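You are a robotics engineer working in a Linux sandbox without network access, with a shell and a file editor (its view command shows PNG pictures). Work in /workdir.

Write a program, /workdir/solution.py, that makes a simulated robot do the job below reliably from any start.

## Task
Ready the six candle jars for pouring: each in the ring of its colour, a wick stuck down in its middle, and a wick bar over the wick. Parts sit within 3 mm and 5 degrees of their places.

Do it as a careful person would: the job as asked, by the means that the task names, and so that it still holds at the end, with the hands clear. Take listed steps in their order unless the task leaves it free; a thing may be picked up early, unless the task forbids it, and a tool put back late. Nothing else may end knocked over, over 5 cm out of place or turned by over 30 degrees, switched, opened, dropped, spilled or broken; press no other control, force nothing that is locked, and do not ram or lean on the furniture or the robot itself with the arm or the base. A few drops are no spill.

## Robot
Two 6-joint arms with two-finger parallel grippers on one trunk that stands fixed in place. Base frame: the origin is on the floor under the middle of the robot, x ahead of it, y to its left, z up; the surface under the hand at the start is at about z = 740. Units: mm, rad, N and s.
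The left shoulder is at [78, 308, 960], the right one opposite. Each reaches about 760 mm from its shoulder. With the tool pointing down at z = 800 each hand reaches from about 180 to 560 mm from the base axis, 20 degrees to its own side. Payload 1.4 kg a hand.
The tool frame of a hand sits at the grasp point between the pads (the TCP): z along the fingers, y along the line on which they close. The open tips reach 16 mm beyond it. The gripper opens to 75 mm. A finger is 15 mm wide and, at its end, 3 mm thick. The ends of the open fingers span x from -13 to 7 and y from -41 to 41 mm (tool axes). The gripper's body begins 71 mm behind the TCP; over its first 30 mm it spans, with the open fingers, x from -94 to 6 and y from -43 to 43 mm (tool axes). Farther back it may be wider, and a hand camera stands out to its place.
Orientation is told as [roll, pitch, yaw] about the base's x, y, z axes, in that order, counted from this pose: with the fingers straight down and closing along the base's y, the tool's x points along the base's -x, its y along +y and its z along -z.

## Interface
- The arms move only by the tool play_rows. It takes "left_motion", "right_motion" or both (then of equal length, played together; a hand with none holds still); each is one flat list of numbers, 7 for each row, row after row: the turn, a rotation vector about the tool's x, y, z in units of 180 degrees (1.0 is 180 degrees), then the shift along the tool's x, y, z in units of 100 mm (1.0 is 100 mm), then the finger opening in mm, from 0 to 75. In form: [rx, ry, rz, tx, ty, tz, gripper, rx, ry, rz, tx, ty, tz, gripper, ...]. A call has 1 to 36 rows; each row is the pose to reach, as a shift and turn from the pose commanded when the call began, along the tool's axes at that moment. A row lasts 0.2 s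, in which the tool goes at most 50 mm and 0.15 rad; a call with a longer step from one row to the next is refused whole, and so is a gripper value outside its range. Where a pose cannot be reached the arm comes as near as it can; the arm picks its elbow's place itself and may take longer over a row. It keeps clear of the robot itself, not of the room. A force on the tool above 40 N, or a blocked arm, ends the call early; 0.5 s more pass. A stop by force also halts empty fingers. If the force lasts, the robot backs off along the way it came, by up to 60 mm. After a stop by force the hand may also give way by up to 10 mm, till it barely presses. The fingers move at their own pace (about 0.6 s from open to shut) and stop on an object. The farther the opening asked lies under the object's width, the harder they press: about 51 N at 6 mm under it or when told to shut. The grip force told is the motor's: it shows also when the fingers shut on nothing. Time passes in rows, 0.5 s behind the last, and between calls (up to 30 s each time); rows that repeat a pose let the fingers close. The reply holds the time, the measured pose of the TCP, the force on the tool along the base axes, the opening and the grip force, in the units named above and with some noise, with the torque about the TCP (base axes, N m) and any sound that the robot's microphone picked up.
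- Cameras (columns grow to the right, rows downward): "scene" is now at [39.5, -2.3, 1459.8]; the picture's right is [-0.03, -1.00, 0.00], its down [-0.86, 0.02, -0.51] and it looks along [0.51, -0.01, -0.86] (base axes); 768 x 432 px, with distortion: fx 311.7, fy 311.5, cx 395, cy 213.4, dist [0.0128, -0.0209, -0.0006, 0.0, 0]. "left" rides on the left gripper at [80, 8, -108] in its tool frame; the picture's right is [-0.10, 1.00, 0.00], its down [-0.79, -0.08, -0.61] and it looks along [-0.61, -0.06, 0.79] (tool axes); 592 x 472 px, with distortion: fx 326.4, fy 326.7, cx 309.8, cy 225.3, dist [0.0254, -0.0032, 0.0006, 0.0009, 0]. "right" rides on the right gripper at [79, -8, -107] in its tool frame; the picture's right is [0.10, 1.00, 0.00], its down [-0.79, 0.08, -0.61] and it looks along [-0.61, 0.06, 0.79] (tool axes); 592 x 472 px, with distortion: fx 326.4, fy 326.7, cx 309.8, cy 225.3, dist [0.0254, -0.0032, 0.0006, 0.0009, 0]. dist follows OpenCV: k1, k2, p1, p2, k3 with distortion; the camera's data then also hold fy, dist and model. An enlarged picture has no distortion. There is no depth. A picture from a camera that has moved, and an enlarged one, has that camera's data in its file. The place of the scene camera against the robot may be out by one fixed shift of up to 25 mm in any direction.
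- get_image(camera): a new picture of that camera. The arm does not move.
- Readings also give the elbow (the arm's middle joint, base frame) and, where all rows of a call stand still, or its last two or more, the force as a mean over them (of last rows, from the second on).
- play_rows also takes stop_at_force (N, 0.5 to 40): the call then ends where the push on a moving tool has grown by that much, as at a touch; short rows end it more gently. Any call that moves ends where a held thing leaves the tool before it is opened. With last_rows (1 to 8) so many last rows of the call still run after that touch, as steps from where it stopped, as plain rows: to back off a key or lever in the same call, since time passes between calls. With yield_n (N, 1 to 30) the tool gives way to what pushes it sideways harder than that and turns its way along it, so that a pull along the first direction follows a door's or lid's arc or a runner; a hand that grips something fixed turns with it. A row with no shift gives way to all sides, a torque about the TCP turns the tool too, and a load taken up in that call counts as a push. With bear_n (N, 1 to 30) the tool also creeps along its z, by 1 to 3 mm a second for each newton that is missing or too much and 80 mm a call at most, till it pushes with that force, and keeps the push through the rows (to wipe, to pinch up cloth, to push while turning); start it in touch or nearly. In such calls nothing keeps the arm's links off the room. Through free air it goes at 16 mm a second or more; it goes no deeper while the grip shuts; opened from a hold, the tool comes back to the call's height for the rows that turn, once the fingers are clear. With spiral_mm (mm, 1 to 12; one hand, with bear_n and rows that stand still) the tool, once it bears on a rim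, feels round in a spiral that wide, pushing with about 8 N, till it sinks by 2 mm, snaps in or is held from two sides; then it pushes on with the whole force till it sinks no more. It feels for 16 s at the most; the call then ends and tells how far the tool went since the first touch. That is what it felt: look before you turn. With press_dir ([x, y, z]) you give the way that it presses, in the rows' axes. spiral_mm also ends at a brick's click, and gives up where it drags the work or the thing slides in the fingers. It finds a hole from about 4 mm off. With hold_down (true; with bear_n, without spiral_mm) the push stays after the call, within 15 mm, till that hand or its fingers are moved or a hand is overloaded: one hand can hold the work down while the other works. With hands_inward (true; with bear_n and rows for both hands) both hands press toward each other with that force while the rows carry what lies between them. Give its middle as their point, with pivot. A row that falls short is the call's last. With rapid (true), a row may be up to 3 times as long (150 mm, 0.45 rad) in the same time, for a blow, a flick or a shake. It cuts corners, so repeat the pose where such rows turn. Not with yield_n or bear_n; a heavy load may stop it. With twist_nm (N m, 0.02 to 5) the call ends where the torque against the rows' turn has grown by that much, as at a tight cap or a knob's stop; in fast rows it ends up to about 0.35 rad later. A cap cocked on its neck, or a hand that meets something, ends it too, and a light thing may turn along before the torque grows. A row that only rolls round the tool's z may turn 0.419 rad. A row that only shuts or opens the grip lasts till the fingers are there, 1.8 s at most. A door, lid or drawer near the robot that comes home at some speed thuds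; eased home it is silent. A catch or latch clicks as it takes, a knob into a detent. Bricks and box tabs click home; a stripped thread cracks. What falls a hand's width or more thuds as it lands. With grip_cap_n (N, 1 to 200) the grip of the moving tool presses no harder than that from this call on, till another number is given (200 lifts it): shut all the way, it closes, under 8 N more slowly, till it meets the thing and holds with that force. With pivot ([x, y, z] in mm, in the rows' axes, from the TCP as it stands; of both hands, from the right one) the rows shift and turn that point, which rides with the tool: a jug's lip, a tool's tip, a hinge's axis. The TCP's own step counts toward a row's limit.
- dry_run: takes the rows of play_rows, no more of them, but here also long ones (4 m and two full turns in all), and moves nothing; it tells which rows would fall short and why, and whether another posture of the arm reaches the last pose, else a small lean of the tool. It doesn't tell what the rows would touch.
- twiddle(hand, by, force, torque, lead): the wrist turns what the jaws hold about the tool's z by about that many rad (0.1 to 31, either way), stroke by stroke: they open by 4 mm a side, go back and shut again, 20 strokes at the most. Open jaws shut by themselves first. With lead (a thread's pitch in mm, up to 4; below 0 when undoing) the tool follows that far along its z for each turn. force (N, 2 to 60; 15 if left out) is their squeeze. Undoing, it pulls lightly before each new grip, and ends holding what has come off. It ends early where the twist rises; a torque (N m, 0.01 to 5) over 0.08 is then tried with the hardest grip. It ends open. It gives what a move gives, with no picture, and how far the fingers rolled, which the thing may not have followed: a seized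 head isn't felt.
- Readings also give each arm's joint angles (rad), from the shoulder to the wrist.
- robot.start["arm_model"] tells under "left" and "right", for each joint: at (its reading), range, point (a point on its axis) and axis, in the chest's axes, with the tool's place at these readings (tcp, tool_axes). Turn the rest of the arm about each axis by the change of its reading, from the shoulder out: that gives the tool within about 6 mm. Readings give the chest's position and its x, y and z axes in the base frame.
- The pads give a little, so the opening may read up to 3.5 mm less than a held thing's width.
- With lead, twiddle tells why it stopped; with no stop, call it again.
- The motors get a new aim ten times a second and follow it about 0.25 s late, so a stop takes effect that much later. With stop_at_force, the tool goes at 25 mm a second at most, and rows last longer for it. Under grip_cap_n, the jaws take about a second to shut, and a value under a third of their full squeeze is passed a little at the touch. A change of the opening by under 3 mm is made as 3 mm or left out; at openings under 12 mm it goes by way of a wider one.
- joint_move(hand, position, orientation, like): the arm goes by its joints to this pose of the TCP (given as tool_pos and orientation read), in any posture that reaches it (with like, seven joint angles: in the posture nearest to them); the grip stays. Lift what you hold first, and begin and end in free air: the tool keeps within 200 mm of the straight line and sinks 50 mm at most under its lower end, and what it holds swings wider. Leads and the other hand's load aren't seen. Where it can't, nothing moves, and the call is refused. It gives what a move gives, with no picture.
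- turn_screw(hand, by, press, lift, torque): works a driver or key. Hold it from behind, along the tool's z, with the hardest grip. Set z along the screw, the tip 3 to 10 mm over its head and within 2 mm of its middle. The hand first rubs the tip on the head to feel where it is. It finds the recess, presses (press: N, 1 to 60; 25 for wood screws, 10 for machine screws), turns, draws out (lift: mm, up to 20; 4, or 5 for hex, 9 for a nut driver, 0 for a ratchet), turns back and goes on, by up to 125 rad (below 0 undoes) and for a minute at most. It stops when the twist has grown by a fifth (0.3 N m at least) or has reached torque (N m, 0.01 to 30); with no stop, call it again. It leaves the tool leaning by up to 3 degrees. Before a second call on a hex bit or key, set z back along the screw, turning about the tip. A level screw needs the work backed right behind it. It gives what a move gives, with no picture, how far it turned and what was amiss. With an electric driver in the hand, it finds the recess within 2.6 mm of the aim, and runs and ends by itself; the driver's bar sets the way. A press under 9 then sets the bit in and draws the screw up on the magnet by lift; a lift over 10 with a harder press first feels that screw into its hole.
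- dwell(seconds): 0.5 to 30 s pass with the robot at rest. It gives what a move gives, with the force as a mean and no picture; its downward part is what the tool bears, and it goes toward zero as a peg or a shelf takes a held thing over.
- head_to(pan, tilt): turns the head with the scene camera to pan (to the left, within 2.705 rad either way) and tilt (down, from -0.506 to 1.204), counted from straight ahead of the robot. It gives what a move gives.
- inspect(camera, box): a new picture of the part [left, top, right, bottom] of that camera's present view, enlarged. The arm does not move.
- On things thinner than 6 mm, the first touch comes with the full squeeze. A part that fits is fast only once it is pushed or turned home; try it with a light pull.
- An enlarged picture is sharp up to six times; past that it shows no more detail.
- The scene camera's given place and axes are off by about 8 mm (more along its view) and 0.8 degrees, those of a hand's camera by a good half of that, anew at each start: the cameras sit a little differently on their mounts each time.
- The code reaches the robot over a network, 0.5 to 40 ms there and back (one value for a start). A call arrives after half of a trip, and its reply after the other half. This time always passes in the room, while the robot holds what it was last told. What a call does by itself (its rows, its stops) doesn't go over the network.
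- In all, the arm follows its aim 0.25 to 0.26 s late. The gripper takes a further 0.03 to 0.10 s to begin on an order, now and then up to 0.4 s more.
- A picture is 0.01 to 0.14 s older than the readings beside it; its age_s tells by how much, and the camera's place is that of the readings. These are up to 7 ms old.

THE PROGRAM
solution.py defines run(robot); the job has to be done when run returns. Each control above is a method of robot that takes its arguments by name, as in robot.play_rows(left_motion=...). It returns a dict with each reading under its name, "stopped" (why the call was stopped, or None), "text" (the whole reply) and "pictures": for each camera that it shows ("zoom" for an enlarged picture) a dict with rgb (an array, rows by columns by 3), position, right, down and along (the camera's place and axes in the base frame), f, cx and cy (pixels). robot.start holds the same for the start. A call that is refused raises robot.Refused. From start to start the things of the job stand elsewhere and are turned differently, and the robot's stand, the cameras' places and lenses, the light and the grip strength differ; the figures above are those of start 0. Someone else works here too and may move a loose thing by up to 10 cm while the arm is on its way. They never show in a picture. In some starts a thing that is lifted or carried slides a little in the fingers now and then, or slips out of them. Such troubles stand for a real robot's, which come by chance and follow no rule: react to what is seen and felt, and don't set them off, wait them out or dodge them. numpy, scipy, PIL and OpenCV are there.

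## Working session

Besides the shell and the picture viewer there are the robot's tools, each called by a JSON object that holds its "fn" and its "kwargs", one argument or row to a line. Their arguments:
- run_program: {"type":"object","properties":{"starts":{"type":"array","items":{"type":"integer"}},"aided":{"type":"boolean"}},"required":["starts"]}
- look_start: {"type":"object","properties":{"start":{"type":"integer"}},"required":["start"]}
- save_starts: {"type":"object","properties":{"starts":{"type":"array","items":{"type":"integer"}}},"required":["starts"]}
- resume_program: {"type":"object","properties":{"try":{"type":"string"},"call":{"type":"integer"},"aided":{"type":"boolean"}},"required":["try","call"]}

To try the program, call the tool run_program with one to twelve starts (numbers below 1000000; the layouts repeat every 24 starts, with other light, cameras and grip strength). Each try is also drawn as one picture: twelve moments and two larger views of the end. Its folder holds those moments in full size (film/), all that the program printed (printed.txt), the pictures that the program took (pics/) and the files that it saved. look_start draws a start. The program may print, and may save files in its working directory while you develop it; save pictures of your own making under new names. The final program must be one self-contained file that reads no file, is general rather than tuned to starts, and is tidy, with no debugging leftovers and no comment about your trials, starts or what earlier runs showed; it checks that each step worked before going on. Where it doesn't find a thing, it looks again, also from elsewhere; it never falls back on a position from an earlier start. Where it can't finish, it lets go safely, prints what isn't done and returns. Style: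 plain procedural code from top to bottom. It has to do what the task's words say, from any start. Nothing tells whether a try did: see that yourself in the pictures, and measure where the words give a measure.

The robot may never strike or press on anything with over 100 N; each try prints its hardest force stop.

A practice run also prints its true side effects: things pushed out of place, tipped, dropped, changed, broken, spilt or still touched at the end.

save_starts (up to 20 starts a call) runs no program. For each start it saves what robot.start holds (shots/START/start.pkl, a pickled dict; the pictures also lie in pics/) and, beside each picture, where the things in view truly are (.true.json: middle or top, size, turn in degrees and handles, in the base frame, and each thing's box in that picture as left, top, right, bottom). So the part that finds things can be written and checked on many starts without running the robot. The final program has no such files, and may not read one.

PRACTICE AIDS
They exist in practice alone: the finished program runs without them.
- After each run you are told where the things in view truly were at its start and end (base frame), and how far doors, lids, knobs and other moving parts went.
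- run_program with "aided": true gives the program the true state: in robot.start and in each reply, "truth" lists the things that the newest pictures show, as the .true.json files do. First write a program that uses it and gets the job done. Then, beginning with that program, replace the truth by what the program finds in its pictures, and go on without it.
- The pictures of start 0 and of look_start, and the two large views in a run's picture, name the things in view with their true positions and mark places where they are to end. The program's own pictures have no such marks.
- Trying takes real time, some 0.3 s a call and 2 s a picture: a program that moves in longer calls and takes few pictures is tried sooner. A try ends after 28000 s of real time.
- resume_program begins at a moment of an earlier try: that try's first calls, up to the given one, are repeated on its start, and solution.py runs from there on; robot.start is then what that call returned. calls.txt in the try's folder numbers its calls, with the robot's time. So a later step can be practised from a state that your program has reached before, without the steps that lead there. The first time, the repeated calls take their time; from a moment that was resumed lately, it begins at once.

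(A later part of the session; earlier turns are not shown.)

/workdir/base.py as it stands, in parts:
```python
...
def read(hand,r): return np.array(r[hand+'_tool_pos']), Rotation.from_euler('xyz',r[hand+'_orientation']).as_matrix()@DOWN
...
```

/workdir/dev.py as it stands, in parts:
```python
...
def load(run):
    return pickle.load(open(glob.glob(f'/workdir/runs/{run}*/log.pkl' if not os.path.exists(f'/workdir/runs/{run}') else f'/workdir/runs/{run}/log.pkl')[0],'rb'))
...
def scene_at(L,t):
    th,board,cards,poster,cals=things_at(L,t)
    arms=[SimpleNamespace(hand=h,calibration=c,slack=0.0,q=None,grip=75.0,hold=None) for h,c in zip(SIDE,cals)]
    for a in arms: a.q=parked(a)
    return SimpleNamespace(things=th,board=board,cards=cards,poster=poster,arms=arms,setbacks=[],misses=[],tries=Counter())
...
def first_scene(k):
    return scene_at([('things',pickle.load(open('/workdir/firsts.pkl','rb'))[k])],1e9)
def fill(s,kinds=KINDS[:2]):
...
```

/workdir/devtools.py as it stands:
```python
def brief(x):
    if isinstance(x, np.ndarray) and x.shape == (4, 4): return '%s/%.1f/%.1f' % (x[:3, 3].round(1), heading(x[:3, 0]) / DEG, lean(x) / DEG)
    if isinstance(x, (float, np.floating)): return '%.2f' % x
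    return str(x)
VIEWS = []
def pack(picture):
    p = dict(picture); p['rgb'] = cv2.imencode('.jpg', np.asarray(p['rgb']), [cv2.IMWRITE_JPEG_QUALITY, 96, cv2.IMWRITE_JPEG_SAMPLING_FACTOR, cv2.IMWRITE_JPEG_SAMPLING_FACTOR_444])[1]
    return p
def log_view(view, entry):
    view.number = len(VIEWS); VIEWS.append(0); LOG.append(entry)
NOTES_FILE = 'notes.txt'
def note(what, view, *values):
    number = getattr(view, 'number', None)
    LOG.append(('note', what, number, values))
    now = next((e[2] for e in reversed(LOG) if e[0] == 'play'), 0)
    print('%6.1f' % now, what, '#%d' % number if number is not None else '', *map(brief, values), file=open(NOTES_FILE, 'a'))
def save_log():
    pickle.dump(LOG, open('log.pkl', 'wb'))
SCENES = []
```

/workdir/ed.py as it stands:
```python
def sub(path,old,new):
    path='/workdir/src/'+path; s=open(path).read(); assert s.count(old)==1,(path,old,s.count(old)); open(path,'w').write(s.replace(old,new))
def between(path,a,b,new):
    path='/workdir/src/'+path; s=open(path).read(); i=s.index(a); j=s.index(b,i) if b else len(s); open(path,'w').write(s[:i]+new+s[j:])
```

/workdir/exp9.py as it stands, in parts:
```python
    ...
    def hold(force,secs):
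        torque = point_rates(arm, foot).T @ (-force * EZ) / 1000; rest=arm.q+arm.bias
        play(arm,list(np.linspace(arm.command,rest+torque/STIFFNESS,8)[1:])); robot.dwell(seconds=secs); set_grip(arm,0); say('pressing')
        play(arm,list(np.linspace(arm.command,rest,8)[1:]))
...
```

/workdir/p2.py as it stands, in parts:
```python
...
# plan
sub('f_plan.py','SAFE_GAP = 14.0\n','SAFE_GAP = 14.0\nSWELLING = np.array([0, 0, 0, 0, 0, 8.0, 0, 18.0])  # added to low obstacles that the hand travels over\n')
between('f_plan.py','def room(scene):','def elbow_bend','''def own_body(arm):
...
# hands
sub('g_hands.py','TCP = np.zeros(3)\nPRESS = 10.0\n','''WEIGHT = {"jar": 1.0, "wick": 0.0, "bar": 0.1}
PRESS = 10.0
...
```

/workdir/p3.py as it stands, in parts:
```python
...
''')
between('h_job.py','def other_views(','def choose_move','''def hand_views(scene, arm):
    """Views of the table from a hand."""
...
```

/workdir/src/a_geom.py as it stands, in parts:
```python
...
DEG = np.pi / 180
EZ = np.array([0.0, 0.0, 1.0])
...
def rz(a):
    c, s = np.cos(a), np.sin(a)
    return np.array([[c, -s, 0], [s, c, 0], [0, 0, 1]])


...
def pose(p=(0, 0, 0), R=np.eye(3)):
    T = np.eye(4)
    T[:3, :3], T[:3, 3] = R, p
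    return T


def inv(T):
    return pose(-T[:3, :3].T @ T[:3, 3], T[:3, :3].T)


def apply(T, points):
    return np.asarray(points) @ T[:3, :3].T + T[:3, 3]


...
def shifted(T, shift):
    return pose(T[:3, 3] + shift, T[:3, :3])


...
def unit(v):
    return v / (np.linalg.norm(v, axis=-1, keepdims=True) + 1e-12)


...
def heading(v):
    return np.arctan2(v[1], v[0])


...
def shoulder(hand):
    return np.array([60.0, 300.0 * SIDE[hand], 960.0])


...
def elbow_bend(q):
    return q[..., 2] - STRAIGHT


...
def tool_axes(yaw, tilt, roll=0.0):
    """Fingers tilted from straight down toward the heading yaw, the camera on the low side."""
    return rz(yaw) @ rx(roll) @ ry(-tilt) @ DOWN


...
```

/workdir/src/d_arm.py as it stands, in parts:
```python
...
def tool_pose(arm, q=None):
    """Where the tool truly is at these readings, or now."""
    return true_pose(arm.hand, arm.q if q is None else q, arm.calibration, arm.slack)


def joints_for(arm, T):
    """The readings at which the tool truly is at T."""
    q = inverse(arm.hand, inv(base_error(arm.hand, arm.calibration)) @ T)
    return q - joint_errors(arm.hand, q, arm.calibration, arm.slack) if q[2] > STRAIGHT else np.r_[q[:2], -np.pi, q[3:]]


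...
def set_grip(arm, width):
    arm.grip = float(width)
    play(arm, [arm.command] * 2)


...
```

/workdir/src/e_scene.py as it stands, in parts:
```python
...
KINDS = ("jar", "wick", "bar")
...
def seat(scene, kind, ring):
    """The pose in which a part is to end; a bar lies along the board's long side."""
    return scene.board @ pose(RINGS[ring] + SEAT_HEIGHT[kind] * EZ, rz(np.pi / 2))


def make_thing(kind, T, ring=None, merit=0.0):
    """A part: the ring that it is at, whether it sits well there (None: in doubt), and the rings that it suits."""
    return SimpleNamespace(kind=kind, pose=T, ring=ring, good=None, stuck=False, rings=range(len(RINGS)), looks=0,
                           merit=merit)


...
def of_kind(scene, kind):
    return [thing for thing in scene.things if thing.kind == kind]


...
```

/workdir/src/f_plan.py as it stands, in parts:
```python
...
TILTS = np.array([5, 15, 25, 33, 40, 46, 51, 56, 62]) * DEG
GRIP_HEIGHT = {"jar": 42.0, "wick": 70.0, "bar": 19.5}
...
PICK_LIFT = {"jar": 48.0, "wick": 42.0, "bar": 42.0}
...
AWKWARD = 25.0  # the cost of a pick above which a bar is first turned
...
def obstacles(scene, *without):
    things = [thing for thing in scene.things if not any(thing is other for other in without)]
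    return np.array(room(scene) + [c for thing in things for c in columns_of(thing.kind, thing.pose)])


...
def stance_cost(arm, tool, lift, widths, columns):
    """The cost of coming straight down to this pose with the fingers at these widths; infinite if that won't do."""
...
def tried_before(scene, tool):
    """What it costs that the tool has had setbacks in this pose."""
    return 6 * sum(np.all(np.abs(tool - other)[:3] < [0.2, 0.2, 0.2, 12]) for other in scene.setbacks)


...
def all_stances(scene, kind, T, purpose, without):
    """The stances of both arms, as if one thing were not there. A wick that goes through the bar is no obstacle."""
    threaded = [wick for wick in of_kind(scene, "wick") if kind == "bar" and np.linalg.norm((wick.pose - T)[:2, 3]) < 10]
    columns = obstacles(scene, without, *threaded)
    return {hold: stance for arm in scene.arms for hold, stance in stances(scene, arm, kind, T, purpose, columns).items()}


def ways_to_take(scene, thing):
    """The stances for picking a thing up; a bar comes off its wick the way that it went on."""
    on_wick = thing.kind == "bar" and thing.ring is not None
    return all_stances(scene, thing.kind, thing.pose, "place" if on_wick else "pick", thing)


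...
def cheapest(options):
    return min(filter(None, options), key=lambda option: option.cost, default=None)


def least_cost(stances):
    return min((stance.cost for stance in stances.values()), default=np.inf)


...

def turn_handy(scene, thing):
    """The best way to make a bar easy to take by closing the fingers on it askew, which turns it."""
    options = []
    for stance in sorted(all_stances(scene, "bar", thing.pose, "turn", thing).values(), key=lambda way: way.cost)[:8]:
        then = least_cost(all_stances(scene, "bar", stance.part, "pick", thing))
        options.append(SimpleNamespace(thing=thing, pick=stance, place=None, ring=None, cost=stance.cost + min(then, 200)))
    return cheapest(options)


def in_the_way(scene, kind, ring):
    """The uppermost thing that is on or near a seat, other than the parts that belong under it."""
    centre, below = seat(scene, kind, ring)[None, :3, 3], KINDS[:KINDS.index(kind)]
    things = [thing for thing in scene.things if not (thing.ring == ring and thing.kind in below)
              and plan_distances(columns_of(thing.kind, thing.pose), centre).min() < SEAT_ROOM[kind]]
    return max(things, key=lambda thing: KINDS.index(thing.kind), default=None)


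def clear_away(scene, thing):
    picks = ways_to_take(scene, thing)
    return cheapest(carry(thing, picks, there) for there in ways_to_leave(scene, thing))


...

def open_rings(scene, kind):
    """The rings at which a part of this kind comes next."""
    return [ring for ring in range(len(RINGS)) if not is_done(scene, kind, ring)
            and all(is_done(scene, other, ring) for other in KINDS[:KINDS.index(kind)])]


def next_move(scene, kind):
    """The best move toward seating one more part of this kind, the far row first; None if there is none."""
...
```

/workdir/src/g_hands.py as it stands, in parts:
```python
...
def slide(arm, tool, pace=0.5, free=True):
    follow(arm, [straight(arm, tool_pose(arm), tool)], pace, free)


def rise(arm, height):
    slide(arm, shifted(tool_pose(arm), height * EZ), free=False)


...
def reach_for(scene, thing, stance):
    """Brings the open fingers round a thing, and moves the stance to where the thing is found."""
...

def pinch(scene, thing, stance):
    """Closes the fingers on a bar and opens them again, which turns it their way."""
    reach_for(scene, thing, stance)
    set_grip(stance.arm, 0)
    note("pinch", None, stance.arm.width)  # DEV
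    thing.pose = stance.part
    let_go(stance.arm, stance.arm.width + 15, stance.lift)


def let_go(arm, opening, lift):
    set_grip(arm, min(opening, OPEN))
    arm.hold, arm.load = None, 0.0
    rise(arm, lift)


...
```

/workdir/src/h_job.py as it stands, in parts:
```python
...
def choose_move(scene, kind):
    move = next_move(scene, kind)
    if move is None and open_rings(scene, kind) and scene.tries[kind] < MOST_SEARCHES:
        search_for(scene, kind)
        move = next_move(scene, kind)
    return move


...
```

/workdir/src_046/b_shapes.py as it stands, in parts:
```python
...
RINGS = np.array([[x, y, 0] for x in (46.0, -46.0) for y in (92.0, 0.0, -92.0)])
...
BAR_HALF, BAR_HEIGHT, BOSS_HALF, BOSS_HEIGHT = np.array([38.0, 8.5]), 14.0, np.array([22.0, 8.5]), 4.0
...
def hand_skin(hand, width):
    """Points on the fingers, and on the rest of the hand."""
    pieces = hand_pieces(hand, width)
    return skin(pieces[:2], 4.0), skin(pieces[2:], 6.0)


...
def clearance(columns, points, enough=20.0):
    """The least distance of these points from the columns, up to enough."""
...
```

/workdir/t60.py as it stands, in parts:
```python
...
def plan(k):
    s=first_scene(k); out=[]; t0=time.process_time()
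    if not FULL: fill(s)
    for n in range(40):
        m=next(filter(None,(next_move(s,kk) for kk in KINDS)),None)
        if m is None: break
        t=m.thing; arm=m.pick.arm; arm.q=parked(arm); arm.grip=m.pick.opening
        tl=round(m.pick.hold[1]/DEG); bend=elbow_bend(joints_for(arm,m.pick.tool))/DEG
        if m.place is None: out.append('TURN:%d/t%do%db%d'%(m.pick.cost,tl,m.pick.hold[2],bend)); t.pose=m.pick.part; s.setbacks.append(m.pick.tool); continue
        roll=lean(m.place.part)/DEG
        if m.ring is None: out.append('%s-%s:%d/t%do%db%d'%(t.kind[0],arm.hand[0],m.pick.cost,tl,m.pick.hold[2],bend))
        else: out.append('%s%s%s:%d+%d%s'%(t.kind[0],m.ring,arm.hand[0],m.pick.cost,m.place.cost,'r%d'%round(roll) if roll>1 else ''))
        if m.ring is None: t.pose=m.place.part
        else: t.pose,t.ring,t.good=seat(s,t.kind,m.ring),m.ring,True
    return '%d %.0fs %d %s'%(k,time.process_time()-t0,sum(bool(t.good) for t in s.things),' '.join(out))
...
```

```bash
cd /workdir && sed -i 's/^for path in .*/for path in ([(-8,0),(-30,-25)],[(-8,0),(-28,-32)],[(-35,-30)],[(-30,-30)],[(-8,0),(-36,-34)]):/' t62.py && python3 t62.py
```

```text
[(-8, 0), (-30, -25)]
  0.3 [(55, (0, -14)), (58, (0, -19)), (40, (4, -14)), (44, (4, -21)), (25, (8, -13)), (28, (10, -21))]
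  0.8 [(51, (0, -14)), (53, (0, -19)), (36, (4, -14)), (39, (4, -22)), (21, (8, -13)), (24, (10, -21))]
[(-8, 0), (-28, -32)]
  0.3 [(63, (0, -9)), (61, (0, -13)), (48, (2, -10)), (47, (2, -16)), (33, (5, -9)), (31, (7, -16))]
  0.8 [(59, (0, -9)), (58, (-1, -13)), (44, (1, -9)), (43, (2, -16)), (29, (4, -9)), (28, (6, -16))]
[(-35, -30)]
  0.3 [(50, (2, -12)), (49, (1, -18)), (34, (5, -12)), (33, (7, -19)), (19, (9, -10)), (17, (12, -18))]
  0.8 [(46, (2, -12)), (46, (1, -18)), (31, (5, -12)), (29, (6, -20)), (15, (8, -10)), (12, (12, -19))]
[(-30, -30)]
  0.3 [(56, (1, -9)), (53, (1, -14)), (40, (4, -9)), (37, (5, -16)), (24, (6, -8)), (21, (9, -15))]
  0.8 [(52, (1, -9)), (50, (0, -14)), (36, (3, -9)), (32, (5, -16)), (20, (6, -8)), (16, (9, -15))]
[(-8, 0), (-36, -34)]
  0.3 [(55, (0, -13)), (54, (0, -19)), (40, (4, -13)), (39, (4, -21)), (25, (7, -12)), (24, (10, -20))]
  0.8 [(52, (0, -13)), (51, (-1, -19)), (37, (3, -13)), (36, (3, -21)), (22, (7, -12)), (21, (10, -20))]
```

```bash
cd /workdir && python3 - <<'E'
from ed import *
between('f_plan.py','def turn_handy(','def in_the_way(','''def swing_stance(scene, thing):
    """The best stance from which the shut fingers can push the nearer end of a bar round toward the robot."""
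    columns, found, lift = obstacles(scene, thing), [], PICK_LIFT["bar"]
    for arm, tilt in product(scene.arms, TILTS):
        outward = unit((thing.pose[:3, 3] - shoulder(arm.hand)) * [1, 1, 0])
        along = -np.sign(thing.pose[:3, 0] @ outward) * thing.pose[:3, 0]
        across = unit(outward - (outward @ along) * along)
        start = thing.pose[:3, 3] + (BAR_HALF[0] + 9) * along - 9 * across + (GRIP_HEIGHT["bar"] - 1) * EZ
        tool, stroke = pose(start, tool_axes(heading(start - shoulder(arm.hand)), tilt)), -38 * along - 30 * across
        cost = sum(stance_cost(arm, shifted(tool, share * stroke), lift, [0], columns) for share in (0, 1))
        part = pose(thing.pose[:3, 3] - 15 * along, rz(heading(along - across)))
        if cost < np.inf and abs(along @ outward) < 0.7:
            found.append(SimpleNamespace(arm=arm, hold=None, part=part, tool=tool, lift=lift, opening=0, stroke=stroke,
                                         cost=cost + tried_before(scene, tool)))
    return cheapest(found)


def turn_handy(scene, thing):
    """The best way to make a bar easy to take: by closing the fingers on it askew or, failing that, by a push."""
    pinches, options = sorted(all_stances(scene, "bar", thing.pose, "turn", thing).values(), key=lambda way: way.cost), []
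    for stance in pinches[:8] or filter(None, [swing_stance(scene, thing)]):
        then = least_cost(all_stances(scene, "bar", stance.part, "pick", thing))
        options.append(SimpleNamespace(thing=thing, pick=stance, place=None, ring=None, cost=stance.cost + min(then, 200)))
    return cheapest(options)


''')
sub('f_plan.py','def open_rings(','''def fetch_early(scene):
    """A move toward bringing out a loose part that would be hard to get at once the board is full; None if there is none."""
    full = [make_thing(kind, seat(scene, kind, ring), ring) for kind in KINDS[:2] for ring in range(len(RINGS))]
    later = SimpleNamespace(**{**vars(scene), "things": scene.things + full})
    for thing in scene.things:
        if thing.ring is None and apply(inv(scene.board), thing.pose[:3, 3])[0] > 0:
            now = least_cost(ways_to_take(scene, thing))
            if least_cost(ways_to_take(later, thing)) >= max(AWKWARD, now + 5):
                handier = turn_handy(scene, thing) if thing.kind == "bar" and now > AWKWARD else None
                move = handier if handier and handier.cost < now else clear_away(scene, thing)
                if move:
                    return move
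    return None


def open_rings(''')
sub('g_hands.py','''def pinch(scene, thing, stance):
    """Closes the fingers on a bar and opens them again, which turns it their way."""
    reach_for(scene, thing, stance)
    set_grip(stance.arm, 0)
    note("pinch", None, stance.arm.width)  # DEV
    thing.pose = stance.part
    let_go(stance.arm, stance.arm.width + 15, stance.lift)
''','''def turn_bar(scene, thing, stance):
    """Turns a lying bar: open fingers close on it and open again, shut ones push its end round."""
    arm = stance.arm
    reach_for(scene, thing, stance)
    thing.pose = stance.part
    if stance.opening:
        set_grip(arm, 0)
        note("pinch", None, stance.arm.width)  # DEV
        let_go(arm, arm.width + 15, stance.lift)
    else:
        slide(arm, shifted(stance.tool, stance.stroke), 0.2)
        note("swung", None, tool_pose(arm)[:3, 3] - stance.tool[:3, 3] - stance.stroke)  # DEV
        rise(arm, stance.lift)
''')
sub('h_job.py','            pinch(scene, thing, stance)','            turn_bar(scene, thing, stance)')
sub('h_job.py','''    move = next_move(scene, kind)
    if move is None and''','''    early = fetch_early(scene) if kind == "jar" and open_rings(scene, kind) else None
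    move = early or next_move(scene, kind)
    if move is None and''')
s=open('/workdir/t60.py').read()
s=s.replace("m=next(filter(None,(next_move(s,kk) for kk in KINDS)),None)","m=(fetch_early(s) if open_rings(s,'jar') else None) or next(filter(None,(next_move(s,kk) for kk in KINDS)),None)")
s=s.replace("tl=round(m.pick.hold[1]/DEG);","tl=round(np.arccos(-m.pick.tool[2,2])/DEG);").replace("(m.pick.cost,tl,m.pick.hold[2],bend)); t.pose=m.pick.part","(m.pick.cost,tl,m.pick.hold[2] if m.pick.hold else -1,bend)); t.pose=m.pick.part")
open('/workdir/t60.py','w').write(s)
E
time python3 t60.py full
```

```text
0 19s 18 TURN:4/t46o0b41 j0r:1+1 j1r:0+0 j2r:4+3 j3l:0+0 j4l:1+1 j5l:2+4 w0r:1+1 w1r:0+1 w2r:0+0 w3r:0+0 w4r:0+0 w5r:0+0 b0r:2+10r7 b1r:1+6r4 b2r:1+5r4 b3r:3+3 b4r:6+9 b-r:3/t51o4b40 b5r:0+2
1 34s 17 b-r:7/t40o4b30 j0l:0+0 j1l:1+1 j2r:2+2 j3l:0+0 j4l:0+0 j5l:1+1 w0l:5+1 w1r:1+2 w2r:0+1 w3r:1+1 w4r:0+0 w5r:0+0 b0l:5+6r4 b1r:2+9r7 b2r:1+6r4 b3r:2+3 b4r:8+9
2 27s 18 j0l:0+1 j1l:0+0 j2r:1+1 j3l:0+0 j4l:1+1 j5l:3+3 w0l:0+0 w1l:0+1 w2r:1+1 w3l:1+1 w4r:1+1 w5r:0+0 b-r:0/t5o4b54 b0l:0+5r4 b-r:0/t15o4b48 b1l:2+6r4 b2r:2+11r7 b3r:3+19r10 b4r:9+4 b-r:8/t51o4b31 b5r:0+2
3 18s 18 j0l:0+0 j1r:1+1 j2l:2+4 j3l:0+0 j4l:0+1 j5l:3+3 w0l:1+1 w1r:1+2 w2r:0+1 w3r:1+1 w4r:0+0 w5r:0+0 b-r:0/t5o4b55 b0l:2+6r4 b1r:2+10r7 b2r:1+7r4 b3r:2+3 b4r:0+2 b5r:1+2
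4 27s 18 TURN:4/t51o14b54 j0l:1+2 j1r:1+1 j2r:3+3 j3l:1+1 j4l:2+2 j5l:3+4 w0l:1+3 w1r:1+2 w2r:1+1 w3r:1+1 w4r:0+0 w5r:0+0 b-r:0/t5o4b50 b0l:2+37r14 b1r:2+25r14 b2r:1+19r12 b3r:2+5r4 b4r:22+9 b-r:12/t51o30b30 b5r:0+2
5 21s 18 TURN:2/t40o0b42 j0l:0+0 j1l:1+1 j2r:1+1 j3l:0+0 j4l:0+0 j5l:0+0 w0l:0+0 w1l:1+1 w2r:1+1 w3l:1+1 w4r:0+0 w5r:0+0 b-r:0/t5o4b60 b0l:0+6r4 b1r:2+18r10 b2r:2+8r4 b3r:6+7r4 b4r:8+3 b-r:5/t51o12b35 b5r:0+1
6 22s 18 j0l:1+2 j1r:1+1 j-l:0/t25o0b45 j2r:1+1 j3l:1+1 j4l:3+3 j5l:3+4 w0l:2+3 w1r:1+2 w2r:1+1 w3r:1+1 w4r:0+0 w5r:0+0 b-r:0/t5o4b51 b0l:2+33r14 b1r:2+27r14 b2r:2+21r12 b3r:2+5r4 b4r:3+4 b5r:3+4
7 25s 18 TURN:3/t46o0b42 j0r:1+1 j1r:1+1 j2r:2+1 j3l:0+0 j4l:1+1 j5l:3+4 w0r:1+1 w1r:0+1 w2r:0+0 w3r:0+1 w4r:0+0 w5r:0+0 b0r:2+9r7 b1r:1+6r4 b2r:3+5r4 b3r:11+3 b-r:8/t51o12b28 b4r:0+2 b-r:27/t51o40b26 b5r:0+3
8 37s 18 j0l:0+0 j1l:0+0 j2l:1+1 j3l:0+0 j4l:4+4 j5l:4+4 w0l:0+0 w1l:1+1 w2r:1+1 w3l:1+1 w4r:1+1 w5r:0+0 b-r:0/t5o4b54 b0l:1+5r4 b-r:0/t15o4b51 b1l:2+7r4 b2r:2+11r7 b3r:3+19r10 TURN:5/t46o14b51 b4r:12+4 TURN:6/t51o14b32 b-r:12/t51o12b30 b5r:0+2
9 26s 18 j0l:0+1 j1l:0+0 j2r:1+1 j3l:0+0 j4l:0+0 j5l:3+2 w0l:1+1 w1l:1+1 w2r:1+1 w3l:1+1 w4r:1+1 w5r:0+0 b-r:0/t15o4b51 b0l:0+6r4 b-r:0/t25o4b56 b1l:3+6r4 b2r:2+11r7 b3r:3+19r10 b4r:6+3 b5r:1+2
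10 19s 18 j0l:1+1 j1r:0+1 j2r:0+0 j3l:0+0 j4l:2+0 j5l:2+2 w0r:1+2 w1r:1+1 w2r:0+0 w3r:0+0 w4r:0+0 w5r:0+0 b0r:2+15r10 b1r:2+7r4 b2r:1+6r4 b3r:1+2 b4r:17+5 b-r:9/t51o20b28 b5r:0+2
11 16s 18 TURN:1/t40o0b41 j0r:1+1 j1r:0+0 j2r:0+0 j3l:0+0 j4l:1+1 j5r:3+2 w0r:1+1 w1r:0+0 w2r:0+0 w3r:0+0 w4r:0+0 w5r:0+0 b0r:2+9r7 b1r:1+6r4 b2r:1+5r4 b3r:1+2 b4r:8+4 b5r:10+6
12 34s 15 j0l:0+0 j1l:0+0 j2r:1+1 j3l:0+0 j4l:14+4 w0l:1+1 w1l:2+1 w2r:1+1 w3r:2+10 w4r:1+1 b-r:1/t15o4b38 b0l:1+5r4 b-r:0/t25o4b45 b1l:2+7r4 b2r:2+10r7 b3r:4+19r10 b4r:13+8
13 31s 18 TURN:22/t51o28b33 j0l:0+0 j1l:0+0 j2r:1+1 j3l:0+0 j4l:0+0 j5l:0+0 w0l:1+0 w1l:1+1 w2r:1+1 w3l:1+1 w4r:1+1 w5r:0+0 b-r:0/t15o4b54 b0l:0+5r4 b-r:0/t25o4b54 b1l:2+6r4 b2r:2+10r7 b3r:3+20r10 b4r:2+3 b-r:19/t51o30b34 b5l:1+2
14 37s 15 b-r:19/t46o40b59 j0l:0+0 j1r:1+1 j2l:2+4 j3l:0+0 j4l:0+0 w0l:2+1 w1r:1+2 w2r:0+1 w3r:1+1 w4r:0+0 b0l:2+7r4 b1r:2+10r7 b2r:1+6r4 b3r:2+3 b4r:1+2
15 17s 18 j0l:1+1 j1r:0+1 j2r:1+0 j3l:0+0 j4l:0+0 j5l:4+4 w0r:1+2 w1r:1+1 w2r:0+0 w3r:0+0 w4r:0+0 w5r:0+0 b0r:2+15r10 b1r:2+7r4 b2r:1+5r4 b3r:1+2 b4r:6+9 b-r:10/t51o20b27 b5r:0+2
16 22s 18 TURN:14/t51o28b35 j0l:0+0 j1r:1+1 j2r:0+0 j3l:0+0 j4l:0+0 j5l:5+4 w0l:2+1 w1r:1+1 w2r:0+1 w3r:1+1 w4r:0+1 w5r:0+0 b-r:0/t5o4b40 b0l:1+5r4 b1r:2+10r7 b2r:1+7r4 b3r:3+3 b4r:3+5 b-r:15/t51o12b21 b5r:0+2
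17 23s 18 j-l:3/t51o0b57 TURN:5/t51o14b38 TURN:3/t46o0b48 j0l:0+0 j1r:1+1 j2r:1+1 j3l:0+0 j4l:0+0 j5l:1+1 w0l:1+1 w1r:1+2 w2r:0+1 w3r:1+1 w4r:0+0 w5r:0+0 b-r:0/t5o4b63 b0l:2+6r4 b1r:2+10r7 b2r:2+6r4 b3r:2+4r4 b4r:8+3 b-r:11/t51o4b32 b5r:0+2
18 17s 18 TURN:15/t46o14b51 b-r:16/t46o20b53 j0l:0+0 j1l:1+1 j2l:1+2 j3l:0+0 j4l:0+0 j5l:2+1 w0l:1+0 w1l:1+1 w2r:1+1 w3r:1+1 w4r:0+0 w5r:0+0 b0l:2+6r4 b1r:2+16r10 b2r:2+6r4 b3r:2+5r4 b4r:1+3 b5r:9+9
19 22s 18 j0l:0+0 j1r:1+1 j2r:1+1 j3l:0+0 j4l:1+1 j5l:3+3 w0l:1+1 w1r:1+2 w2r:0+1 w3l:0+0 w4r:0+0 w5r:0+0 b-r:0/t5o4b64 b0l:2+7r4 b1r:2+9r7 b2r:1+5r4 b3r:2+3 b4r:3+4 b-r:15/t51o30b26 b5r:0+2
20 27s 18 TURN:39/t56o40b20 TURN:11/t51o28b41 j0r:1+1 j1r:2+2 j-l:0/t5o0b91 j2r:0+0 j3l:0+0 j4l:2+2 j5l:9+7 w0r:1+1 w1r:0+0 w2r:0+0 w3r:0+0 w4r:0+0 w5r:0+0 b0r:2+9r7 b1r:1+6r4 b2r:0+5r4 b3r:0+2 b-r:17/t51o20b40 b4r:0+2 b-r:45/t56o40b20 b5r:0+2
21 24s 18 TURN:5/t51o14b59 j0l:0+0 j1r:1+1 j2r:3+3 j3l:0+0 j4l:0+0 j5l:3+2 w0l:1+1 w1r:1+2 w2r:0+1 w3l:0+0 w4r:0+0 w5r:0+0 b-r:0/t5o4b42 b0l:2+6r4 b1r:2+10r7 b2r:1+6r4 b3r:2+3 b4r:1+3 b5r:17+9
22 36s 17 j0l:0+0 j1l:1+1 j2r:0+1 j3l:0+0 j4l:0+0 j5l:3+4 w0l:1+1 w1l:2+1 w2r:1+1 w3r:1+1 w4r:0+0 w5r:0+0 b-r:0/t5o4b41 b0l:0+6r4 b1r:2+17r10 b2r:2+7r4 b3r:5+5r4 b4r:9+4
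23 20s 18 j0l:0+0 j1r:1+1 j2r:1+1 j3l:0+0 j4l:0+0 j5l:2+2 w0l:2+1 w1r:1+2 w2r:0+1 w3r:1+1 w4r:0+0 w5r:0+0 b-r:0/t5o4b47 b0l:2+6r4 b1r:2+11r7 b2r:2+7r4 b3r:2+3 b4r:1+2 b5r:1+2
real	5m3.529s
user	9m59.619s
sys	0m0.469s
```

```bash
cd /workdir && cat > t63.py <<'E'
from dev import *
for k in (1,22):
    s=first_scene(k); thing=max(of_kind(s,'bar'),key=lambda t:t.pose[0,3]); print(k,brief(thing.pose),brief(s.board),s.poster, [a.calibration[:11] for a in s.arms])
    columns=obstacles(s,thing)
    for arm in s.arms[1:]:
      for tilt in np.arange(40,53,2)*DEG:
        outward = unit((thing.pose[:3, 3] - shoulder(arm.hand)) * [1, 1, 0])
        along = -np.sign(thing.pose[:3, 0] @ outward) * thing.pose[:3, 0]
        across = unit(outward - (outward @ along) * along)
        start = thing.pose[:3, 3] + (BAR_HALF[0] + 9) * along - 9 * across + (GRIP_HEIGHT["bar"] - 1) * EZ
        tool, stroke = pose(start, tool_axes(heading(start - shoulder(arm.hand)), tilt)), -38 * along - 30 * across
        o=[]
        for T in (tool,shifted(tool,stroke)):
            q=joints_for(arm,T); body=apply(T,hand_skin(arm.hand,0)[1])
            o+=['bend %.0f above %.0f body %.1f fing %.1f'%(elbow_bend(q)/DEG,elbow_bend(joints_for(arm,shifted(T,42*EZ)))/DEG,clearance(columns,body),clearance(columns,apply(T,hand_skin(arm.hand,0)[0])))]
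        print(round(tilt/DEG),start,o)
E
python3 t63.py
```

```text
1 [ 703.3 -320.5  740. ]/152.9/0.0 [519.   -9.5 760. ]/-0.6/0.0 [[np.float64(779.024313656731), np.float64(-9.5056549759566), np.float64(0.0), 100, 160, 0.0, 0.0, 1100.0]] [array([ 0.  ,  0.  ,  0.  ,  0.  , -0.01,  0.  ,  0.  ,  0.  ,  0.  ,  0.  ,  0.  ]), array([ 0.  ,  0.  ,  0.  ,  0.  , -0.01,  0.  ,  0.  ,  0.  ,  0.  ,  0.  ,  0.  ])]
40 [ 657.34 -307.08  758.5 ] ['bend 55 above 54 body 20.0 fing 20.0', 'bend 43 above 42 body 20.0 fing 20.0']
42 [ 657.34 -307.08  758.5 ] ['bend 59 above 58 body 20.0 fing 20.0', 'bend 48 above 46 body 20.0 fing 20.0']
44 [ 657.34 -307.08  758.5 ] ['bend 62 above 61 body 20.0 fing 20.0', 'bend 51 above 50 body 20.0 fing 20.0']
46 [ 657.34 -307.08  758.5 ] ['bend 65 above 64 body 20.0 fing 20.0', 'bend 55 above 54 body 16.8 fing 20.0']
48 [ 657.34 -307.08  758.5 ] ['bend 68 above 67 body 20.0 fing 20.0', 'bend 58 above 57 body 12.3 fing 20.0']
50 [ 657.34 -307.08  758.5 ] ['bend 70 above 70 body 20.0 fing 19.4', 'bend 61 above 61 body 8.1 fing 20.0']
52 [ 657.34 -307.08  758.5 ] ['bend 73 above 72 body 17.7 fing 18.4', 'bend 64 above 63 body 4.8 fing 20.0']
22 [ 700.5 -412.   740. ]/4.8/0.0 [519.5  39.7 760. ]/0.3/0.0 [[np.float64(779.543165498524), np.float64(39.73041564466964), np.float64(0.0), 100, 160, 0.0, 0.0, 1100.0]] [array([ 0.  ,  0.  ,  0.  ,  0.  , -0.01,  0.  ,  0.  ,  0.  ,  0.  ,  0.  ,  0.  ]), array([ 0.  ,  0.  ,  0.  ,  0.  , -0.01,  0.  ,  0.  ,  0.  ,  0.  ,  0.  ,  0.  ])]
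40 [ 652.89 -406.96  758.5 ] ['bend 53 above 51 body 20.0 fing 20.0', 'bend 35 above 33 body 20.0 fing 20.0']
42 [ 652.89 -406.96  758.5 ] ['bend 56 above 55 body 20.0 fing 20.0', 'bend 40 above 38 body 20.0 fing 20.0']
44 [ 652.89 -406.96  758.5 ] ['bend 60 above 59 body 20.0 fing 20.0', 'bend 44 above 43 body 20.0 fing 20.0']
46 [ 652.89 -406.96  758.5 ] ['bend 63 above 62 body 20.0 fing 20.0', 'bend 48 above 47 body 20.0 fing 20.0']
48 [ 652.89 -406.96  758.5 ] ['bend 66 above 65 body 20.0 fing 20.0', 'bend 52 above 51 body 20.0 fing 20.0']
50 [ 652.89 -406.96  758.5 ] ['bend 68 above 68 body 20.0 fing 20.0', 'bend 55 above 55 body 20.0 fing 20.0']
52 [ 652.89 -406.96  758.5 ] ['bend 71 above 71 body 20.0 fing 20.0', 'bend 58 above 58 body 20.0 fing 20.0']
```

```bash
cd /workdir && cat > t64.py <<'E'
from dev import *
seen={}
for f in sorted(glob.glob('runs/*_start*/log.pkl'),reverse=True):
    k=int(f.split('start')[1].split('/')[0])%24
    if k in seen: continue
    try:
        L=pickle.load(open(f,'rb')); e=next(e for e in L if e[0]=='things'); th,b,c,p,cal=pickle.loads(e[1])
    except Exception as x: continue
    seen[k]=1; far=sorted([t for t in th if t.kind=='bar'],key=lambda t:-t.pose[0,3])[:2]
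    print(k,f.split('/')[1],b[:2,3].round(),np.round(np.array(p,float)[0,:5],1) if p else None,[brief(t.pose) for t in far])
print(sorted(seen))
E
python3 t64.py; python3 - <<'E'
import json,glob
for k in (1,22,20,14):
    for f in glob.glob(f'/workdir/shots/{k}/pics/*scene*.true.json')+glob.glob(f'/workdir/shots/{k+24}/pics/*scene*.true.json'):
        T=json.load(open(f))['things']; print(k,sorted({t['name'] for t in T})); print([(t['name'],t['centre'],t['size'],t.get('yaw')) for t in T if t['centre'][0]>640]); break
E
```

```text
9 022_start9 [543.  81.] [830.5  38.5  -0.1 100.  220.6] ['[ 654.4 -245.9  740. ]/6.8/0.0', '[651.3 -96.1 740. ]/42.2/0.0']
8 022_start8 [535.  89.] [851.7  -0.   -0.  100.  220.6] ['[ 762.2 -289.4  740. ]/40.9/0.0', '[ 668.1 -249.6  740. ]/171.1/0.0']
7 022_start7 [ 546. -119.] [846.4 -63.4   0.  100.  220.1] ['[ 739.1 -424.7  740. ]/22.1/0.0', '[ 679.4 -254.2  740. ]/67.2/0.0']
6 022_start6 [574. -65.] [ 894.4 -153.2   -0.1  100.   175.8] ['[ 695.5 -282.6  740. ]/14.5/0.0', '[ 678.9 -471.   740. ]/168.4/0.0']
5 022_start5 [531.  64.] [846.6 103.3   0.  100.  220.5] ['[ 722.2 -392.4  740. ]/141.9/0.0', '[ 716.  -273.6  740. ]/163.6/0.0']
4 022_start4 [580. -78.] [ 888.9 -185.2    0.   100.   220.6] ['[ 727.6 -509.   740. ]/10.5/0.0', '[ 718.3 -256.2  740. ]/55.2/0.0']
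20 022_start20 [ 493. -123.] [ 808.2 -139.6   -0.2  100.   219.6] ['[ 724.9 -576.6  740. ]/127.2/0.0', '[ 635.  -278.7  740. ]/96.9/0.0']
2 022_start2 [514.  99.] [840.3  86.5  -0.1 100.  220.6] ['[ 698.1 -212.8  740. ]/23.9/0.0', '[ 610.5 -116.   740. ]/79.8/0.0']
19 022_start19 [519.   5.] [831.4  72.4   0.1 100.  220. ] ['[ 767.5 -216.8  740. ]/5.7/0.0', '[ 699.6 -258.9  740. ]/174.2/0.0']
16 022_start16 [545.  -1.] [851.4 -18.9   0.1 100.  220. ] ['[ 784.6 -294.6  740. ]/34.7/0.0', '[ 656.4 -173.8  740. ]/50.6/0.0']
12 022_start12 [514.  99.] [760.6 117.6   0.  100.  220.3] ['[ 712.2 -218.   740. ]/16.1/0.0', '[ 680.4 -393.6  740. ]/149.4/0.0']
10 022_start10 [528. -47.] [ 864.2 -111.7   -0.1  100.   174.2] ['[ 765.5 -308.9  740. ]/3.5/0.0', '[ 658.6 -444.5  740. ]/154.4/0.0']
3 020_start27 [528.   0.] [831.2 -47.1  -0.1 100.  219.9] ['[ 675.7 -323.8  740. ]/161.9/0.0', '[ 603.8 -200.9  740. ]/173.1/0.0']
1 020_start25 [505.  -5.] [826.9 -26.4   0.  100.  220.5] ['[ 691.7 -314.1  740. ]/153.3/0.0', '[683.7 -91.2 740. ]/91.8/0.0']
[1, 2, 3, 4, 5, 6, 7, 8, 9, 10, 12, 16, 19, 20]
1 ['candle jar', 'tabbed wick', 'wick bar']
[('wick bar', [698.0, -96.0, 747.0], [76.0, 17.0, 14.0], 92.0), ('wick bar', [657.0, -237.0, 747.0], [76.0, 17.0, 14.0], 137.0), ('wick bar', [707.0, -319.0, 747.0], [76.0, 17.0, 14.0], -27.0)]
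22 ['candle jar', 'tabbed wick', 'wick bar']
[('candle jar', [736.0, 327.0, 770.0], [56.0, 55.0, 60.0], -154.0), ('wick bar', [667.0, -20.0, 747.0], [76.0, 17.0, 14.0], 106.0), ('wick bar', [657.0, -221.0, 747.0], [76.0, 17.0, 14.0], -37.0), ('wick bar', [671.0, -301.0, 747.0], [76.0, 17.0, 14.0], -13.0)]
20 ['candle jar', 'tabbed wick', 'wick bar']
[('candle jar', [749.0, 181.0, 770.0], [56.0, 55.0, 60.0], -61.0), ('wick bar', [663.0, -265.0, 747.0], [76.0, 17.0, 14.0], -83.0), ('candle jar', [699.0, 390.0, 770.0], [56.0, 55.0, 60.0], -133.0)]
14 ['candle jar', 'tabbed wick', 'wick bar']
[('wick bar', [684.0, -144.0, 747.0], [76.0, 17.0, 14.0], 1.0), ('wick bar', [651.0, -408.0, 747.0], [76.0, 17.0, 14.0], 5.0), ('candle jar', [694.0, 19.0, 770.0], [56.0, 55.0, 60.0], 106.0)]
```

```bash
cd /workdir && python3 - <<'E'
s=open('dev.py').read()
s=s.replace("    return scene_at([('things',pickle.load(open('/workdir/firsts.pkl','rb'))[k])],1e9)","    s=scene_at([('things',pickle.load(open('/workdir/firsts.pkl','rb'))[k])],1e9); s.poster=[list(s.poster[0])]; s.poster[0][0]=s.board[0,3]+305; s.poster[0][4]=220; return s")
open('dev.py','w').write(s)
E
time python3 t60.py full 1 22 14 18 8 13 12 17; python3 summ.py 022_start12 0 420
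```

```text
1 19s 18 TURN:21/t56o14b48 b-r:6/t40o12b33 j0l:0+0 j1l:1+1 j2r:2+2 j3l:0+0 j4l:0+0 j5l:1+1 w0l:5+1 w1r:1+2 w2r:0+1 w3r:1+1 w4r:0+0 w5r:0+0 b0l:5+6r4 b1r:2+9r7 b2r:1+6r4 b3r:2+3 b4r:8+9 b-r:20/t46o30b39 b5r:0+2
22 17s 18 TURN:16/t51o0b22 b-r:8/t51o20b37 j0l:0+0 j1l:1+1 j2r:0+1 j3l:0+0 j4l:0+0 j5l:3+4 w0l:1+1 w1l:2+1 w2r:1+1 w3r:1+1 w4r:0+0 w5r:0+0 b0l:2+6r4 b1r:2+17r10 b2r:2+7r4 b3r:2+5r4 b4r:5+3 b5r:9+5
14 20s 18 j-l:19/t56o0b25 j0l:0+0 j1r:1+1 j2r:1+1 j3l:0+0 j4l:0+0 j5l:1+1 w0l:2+1 w1r:1+2 w2r:0+1 w3r:1+1 w4r:0+0 w5r:0+0 b-r:0/t15o4b51 b0l:2+6r4 b1r:2+10r7 b2r:1+6r4 b3r:2+3 b4r:1+2 b-r:20/t40o30b44 b5r:0+2
18 27s 18 TURN:3/t40o14b40 j0l:0+0 j1l:1+1 j2l:1+2 j3l:0+0 j4l:0+0 j5l:2+1 w0l:1+0 w1l:1+1 w2r:1+1 w3r:1+1 w4r:0+0 w5r:0+0 b-r:0/t5o4b45 b0l:1+6r4 b1r:2+16r10 b2r:2+6r4 b3r:2+5r4 b4r:21+3 b-r:6/t51o20b52 b5r:0+1
8 31s 18 j0l:0+0 j1l:0+0 j2l:1+1 j3l:0+0 j4l:2+2 j5l:4+4 w0l:0+0 w1l:1+1 w2r:1+1 w3l:1+1 w4r:1+1 w5r:0+0 b-r:0/t5o4b54 b0l:1+5r4 b-r:0/t15o4b51 b1l:2+7r4 b2r:2+11r7 b3r:3+19r10 TURN:4/t40o14b41 b4r:9+3 TURN:6/t51o14b32 b-r:12/t51o12b30 b5r:0+2
13 26s 18 TURN:9/t46o14b33 j0l:0+0 j1l:0+0 j2r:1+1 j3l:0+0 j4l:0+0 j5l:0+0 w0l:1+0 w1l:1+1 w2r:1+1 w3l:1+1 w4r:1+1 w5r:0+0 b-r:0/t15o4b54 b0l:0+5r4 b-r:0/t25o4b54 b1l:2+6r4 b2r:2+10r7 b3r:3+20r10 b4r:2+3 b-r:10/t51o4b38 b5r:0+2
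12 28s 15 j0l:0+0 j1l:0+0 j2r:1+1 j3l:0+0 j4l:14+4 w0l:1+1 w1l:2+1 w2r:1+1 w3r:2+10 w4r:1+1 b-r:1/t15o4b38 b0l:1+5r4 b-r:0/t25o4b45 b1l:2+7r4 b2r:2+10r7 b3r:4+19r10 b4r:13+8
17 21s 18 TURN:5/t51o14b38 TURN:3/t46o0b48 j0l:0+0 j1r:1+1 j2l:2+3 j3l:0+0 j4l:0+0 j5l:4+1 w0l:1+1 w1r:1+2 w2r:0+1 w3r:1+1 w4r:0+0 w5r:0+0 b-r:0/t5o4b63 b0l:2+6r4 b1r:2+10r7 b2r:2+6r4 b3r:2+4r4 b4r:8+3 b-r:12/t51o12b37 b5r:0+2
== 022_start12
  80 566 jar(534,429)>0 l c1 t25 #42-45  0.58
 122 466 jar(511,323)>1 l c1 t25 #49-52  0.38
 160 366 jar(307,115)>2 r c2 t33 #56-60  0.26
 205 266 jar(341,278)>4 l c0 t5 #64-67  0.23
 237 166 jar(760,411)>5 l c28 t62 #71-74  0.31
 277 search jar #78-78 
 277 066 jar(226,293)>3 l c0 t5 #80-83  0.34
 313 066 wick(389,-188)>0 l c3 t40 #87-90  2.18
 367 056 wick(567,188)>0 l c4 t25 #94-97  0.06
 410 056 wick(445,-170)>1 l c5 t40 #101-104  0.30
real	1m38.263s
user	3m9.798s
sys	0m0.127s
```

```bash
cd /workdir && cat > t65.py <<'E'
from dev import *
for f in sorted(glob.glob('runs/*_start*/log.pkl')):
    try: L=pickle.load(open(f,'rb'))
    except Exception: continue
    t=0; out=[]; t0=0
    for e in L:
        if e[0]=='play': t=e[2]
        if e[0]=='note' and e[1]=='grip': t0=t
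        if e[0]=='note' and e[1]=='SETBACK' and any(w in e[3][0] for w in('left','do not hold','in the hand','slip')): out.append('%d(+%.1f) %s'%(t,t-t0,e[3][0][:60]))
    if out: print(f.split('/')[1],'T=%d'%t,out[:4])
E
python3 t65.py
```

```text
020_start2 T=1054 ['653(+12.9) the bar is not seen in the hand', '697(+11.9) the bar is not seen in the hand', '850(+6.2) the bar is not seen in the hand', '888(+6.1) the bar is not seen in the hand']
020_start20 T=1387 ['1150(+6.6) the bar is not seen in the hand']
020_start4 T=1110 ['479(+39.8) the fingers do not hold the wick', '896(+6.5) the bar is not seen in the hand', '935(+6.5) the bar is not seen in the hand', '975(+6.3) the bar is not seen in the hand']
020_start6 T=2193 ['448(+7.0) the jar is not seen in the hand', '902(+41.1) the fingers do not hold the wick']
022_start20 T=959 ['241(+3.3) stopped in row 5 (left hand): the held thing left the tool; ']
022_start6 T=1589 ['588(+6.5) the bar is not seen in the hand', '629(+8.9) the bar is not seen in the hand', '666(+5.7) the bar is not seen in the hand', '704(+5.6) the bar is not seen in the hand']
022_start7 T=2461 ['1443(+233.7) the fingers do not hold the wick', '1464(+254.2) the fingers do not hold the wick', '1588(+378.8) the fingers do not hold the wick', '1638(+428.2) the fingers do not hold the wick']
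022_start8 T=1762 ['615(+5.8) the wick is not seen in the hand']
022_start9 T=1145 ['135(+3.4) stopped in row 6 (left hand): the held thing left the tool; ', '228(+2.7) stopped in row 6 (left hand): the held thing left the tool; ']
041_start14 T=530 ['172(+20.1) stopped in row 11 (left hand): the arm was blocked; the comm', '220(+17.7) stopped in row 2 (left hand): the force on the tool passed i']
041_start15 T=719 ['233(+22.8) stopped in row 11 (left hand): the arm was blocked; the comm', '285(+18.2) stopped in row 11 (left hand): the arm was blocked; the comm']
048_start1 T=661 ['560(+7.3) the wick is not seen in the hand']
```

```bash
cd /workdir && python3 summ.py 022_start9 60 420; python3 summ.py 022_start20 150 400; python3 summ.py 022_start4 60 500;  cat > t66.py <<'E'
from dev import *
for f in sorted(glob.glob('runs/0[234]*_start*/log.pkl')):
    try: L=pickle.load(open(f,'rb'))
    except Exception: continue
    t=0; out=[]
    for e in L:
        if e[0]=='play':
            t=e[2]
            if e[7] and 'left the tool' in e[7]: out.append(t)
    if out: print(f.split('/')[1],'T=%d'%t,out)
E
python3 t66.py
```

```text
== 022_start9
  79 666 jar(524,339)>0 l c1 t25 #43-46  0.29
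 119 566 jar(396,490)>1 l c2 t25 #50-50  !stopped in row 6 (left hand): the held thing lef
 141 466 jar(402,262)>1 l c2 t25 #54-57  0.35
 175 366 jar(335,108)>2 r c2 t33 #61-64  0.26
 211 266 jar(684,480)>4 l c5 t46 #68-68  !stopped in row 6 (left hand): the held thing lef
 235 266 jar(682,486)>4 l c5 t46 #72-75  0.21
 272 166 jar(620,289)>5 l c1 t25 #79-82  0.38
 307 search jar #86-99 
 357 066 wick(464,-124)>0 l c2 t33 #100-103  0.11
 394 search jar #107-120 
== 022_start20
 157 466 jar(309,82)>2 r c1 t25 #57-60  0.30
 192 366 jar(723,167)>3 l c20 t62 #64-67  0.25
 225 266 jar(541,221)>4 l c2 t33 #71-71  !stopped in row 5 (left hand): the held thing lef
 248 166 jar(675,376)>5 l c6 t51 #75-78  0.21
 286 search jar #82-93 
 327 066 jar(353,675)>4 l c3 t33 #94-94  !the jar is not where it was
 339 search jar #98-109 
 382 066 jar(410,671)>4 l c3 t33 #110-110  !the jar is not where it was
 394 search jar #114-125 
== 022_start4
  79 666 jar(513,326)>0 l c3 t40 #43-46  0.20
 121 566 jar(641,363)>1 l c7 t51 #50-53  0.15
 154 466 jar(411,101)>2 r c2 t33 #57-60  0.19
 191 366 jar(739,352)>3 l c6 t51 #64-67  0.11
 225 266 jar(499,192)>4 l c2 t33 #71-74  0.10
 259 166 jar(686,192)>5 l c5 t46 #78-81  0.08
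 294 066 wick(369,-240)>0 l c4 t40 #85-88  0.62
 338 056 wick(430,-240)>1 r c4 t40 #92-95  0.23
 377 046 wick(429,-300)>2 r c3 t33 #99-102  0.31
 422 036 wick(428,-358)>3 r c2 t33 #106-109  0.16
 458 026 wick(370,-300)>4 r c1 t25 #113-116  0.00
 497 016 wick(370,-360)>5 r c0 t15 #120-123  0.12
022_start20 T=959 [241.7]
022_start9 T=1145 [135.2, 228.6]
048_start3 T=300 [300.0]
048_start4 T=1050 [1050.0]
```

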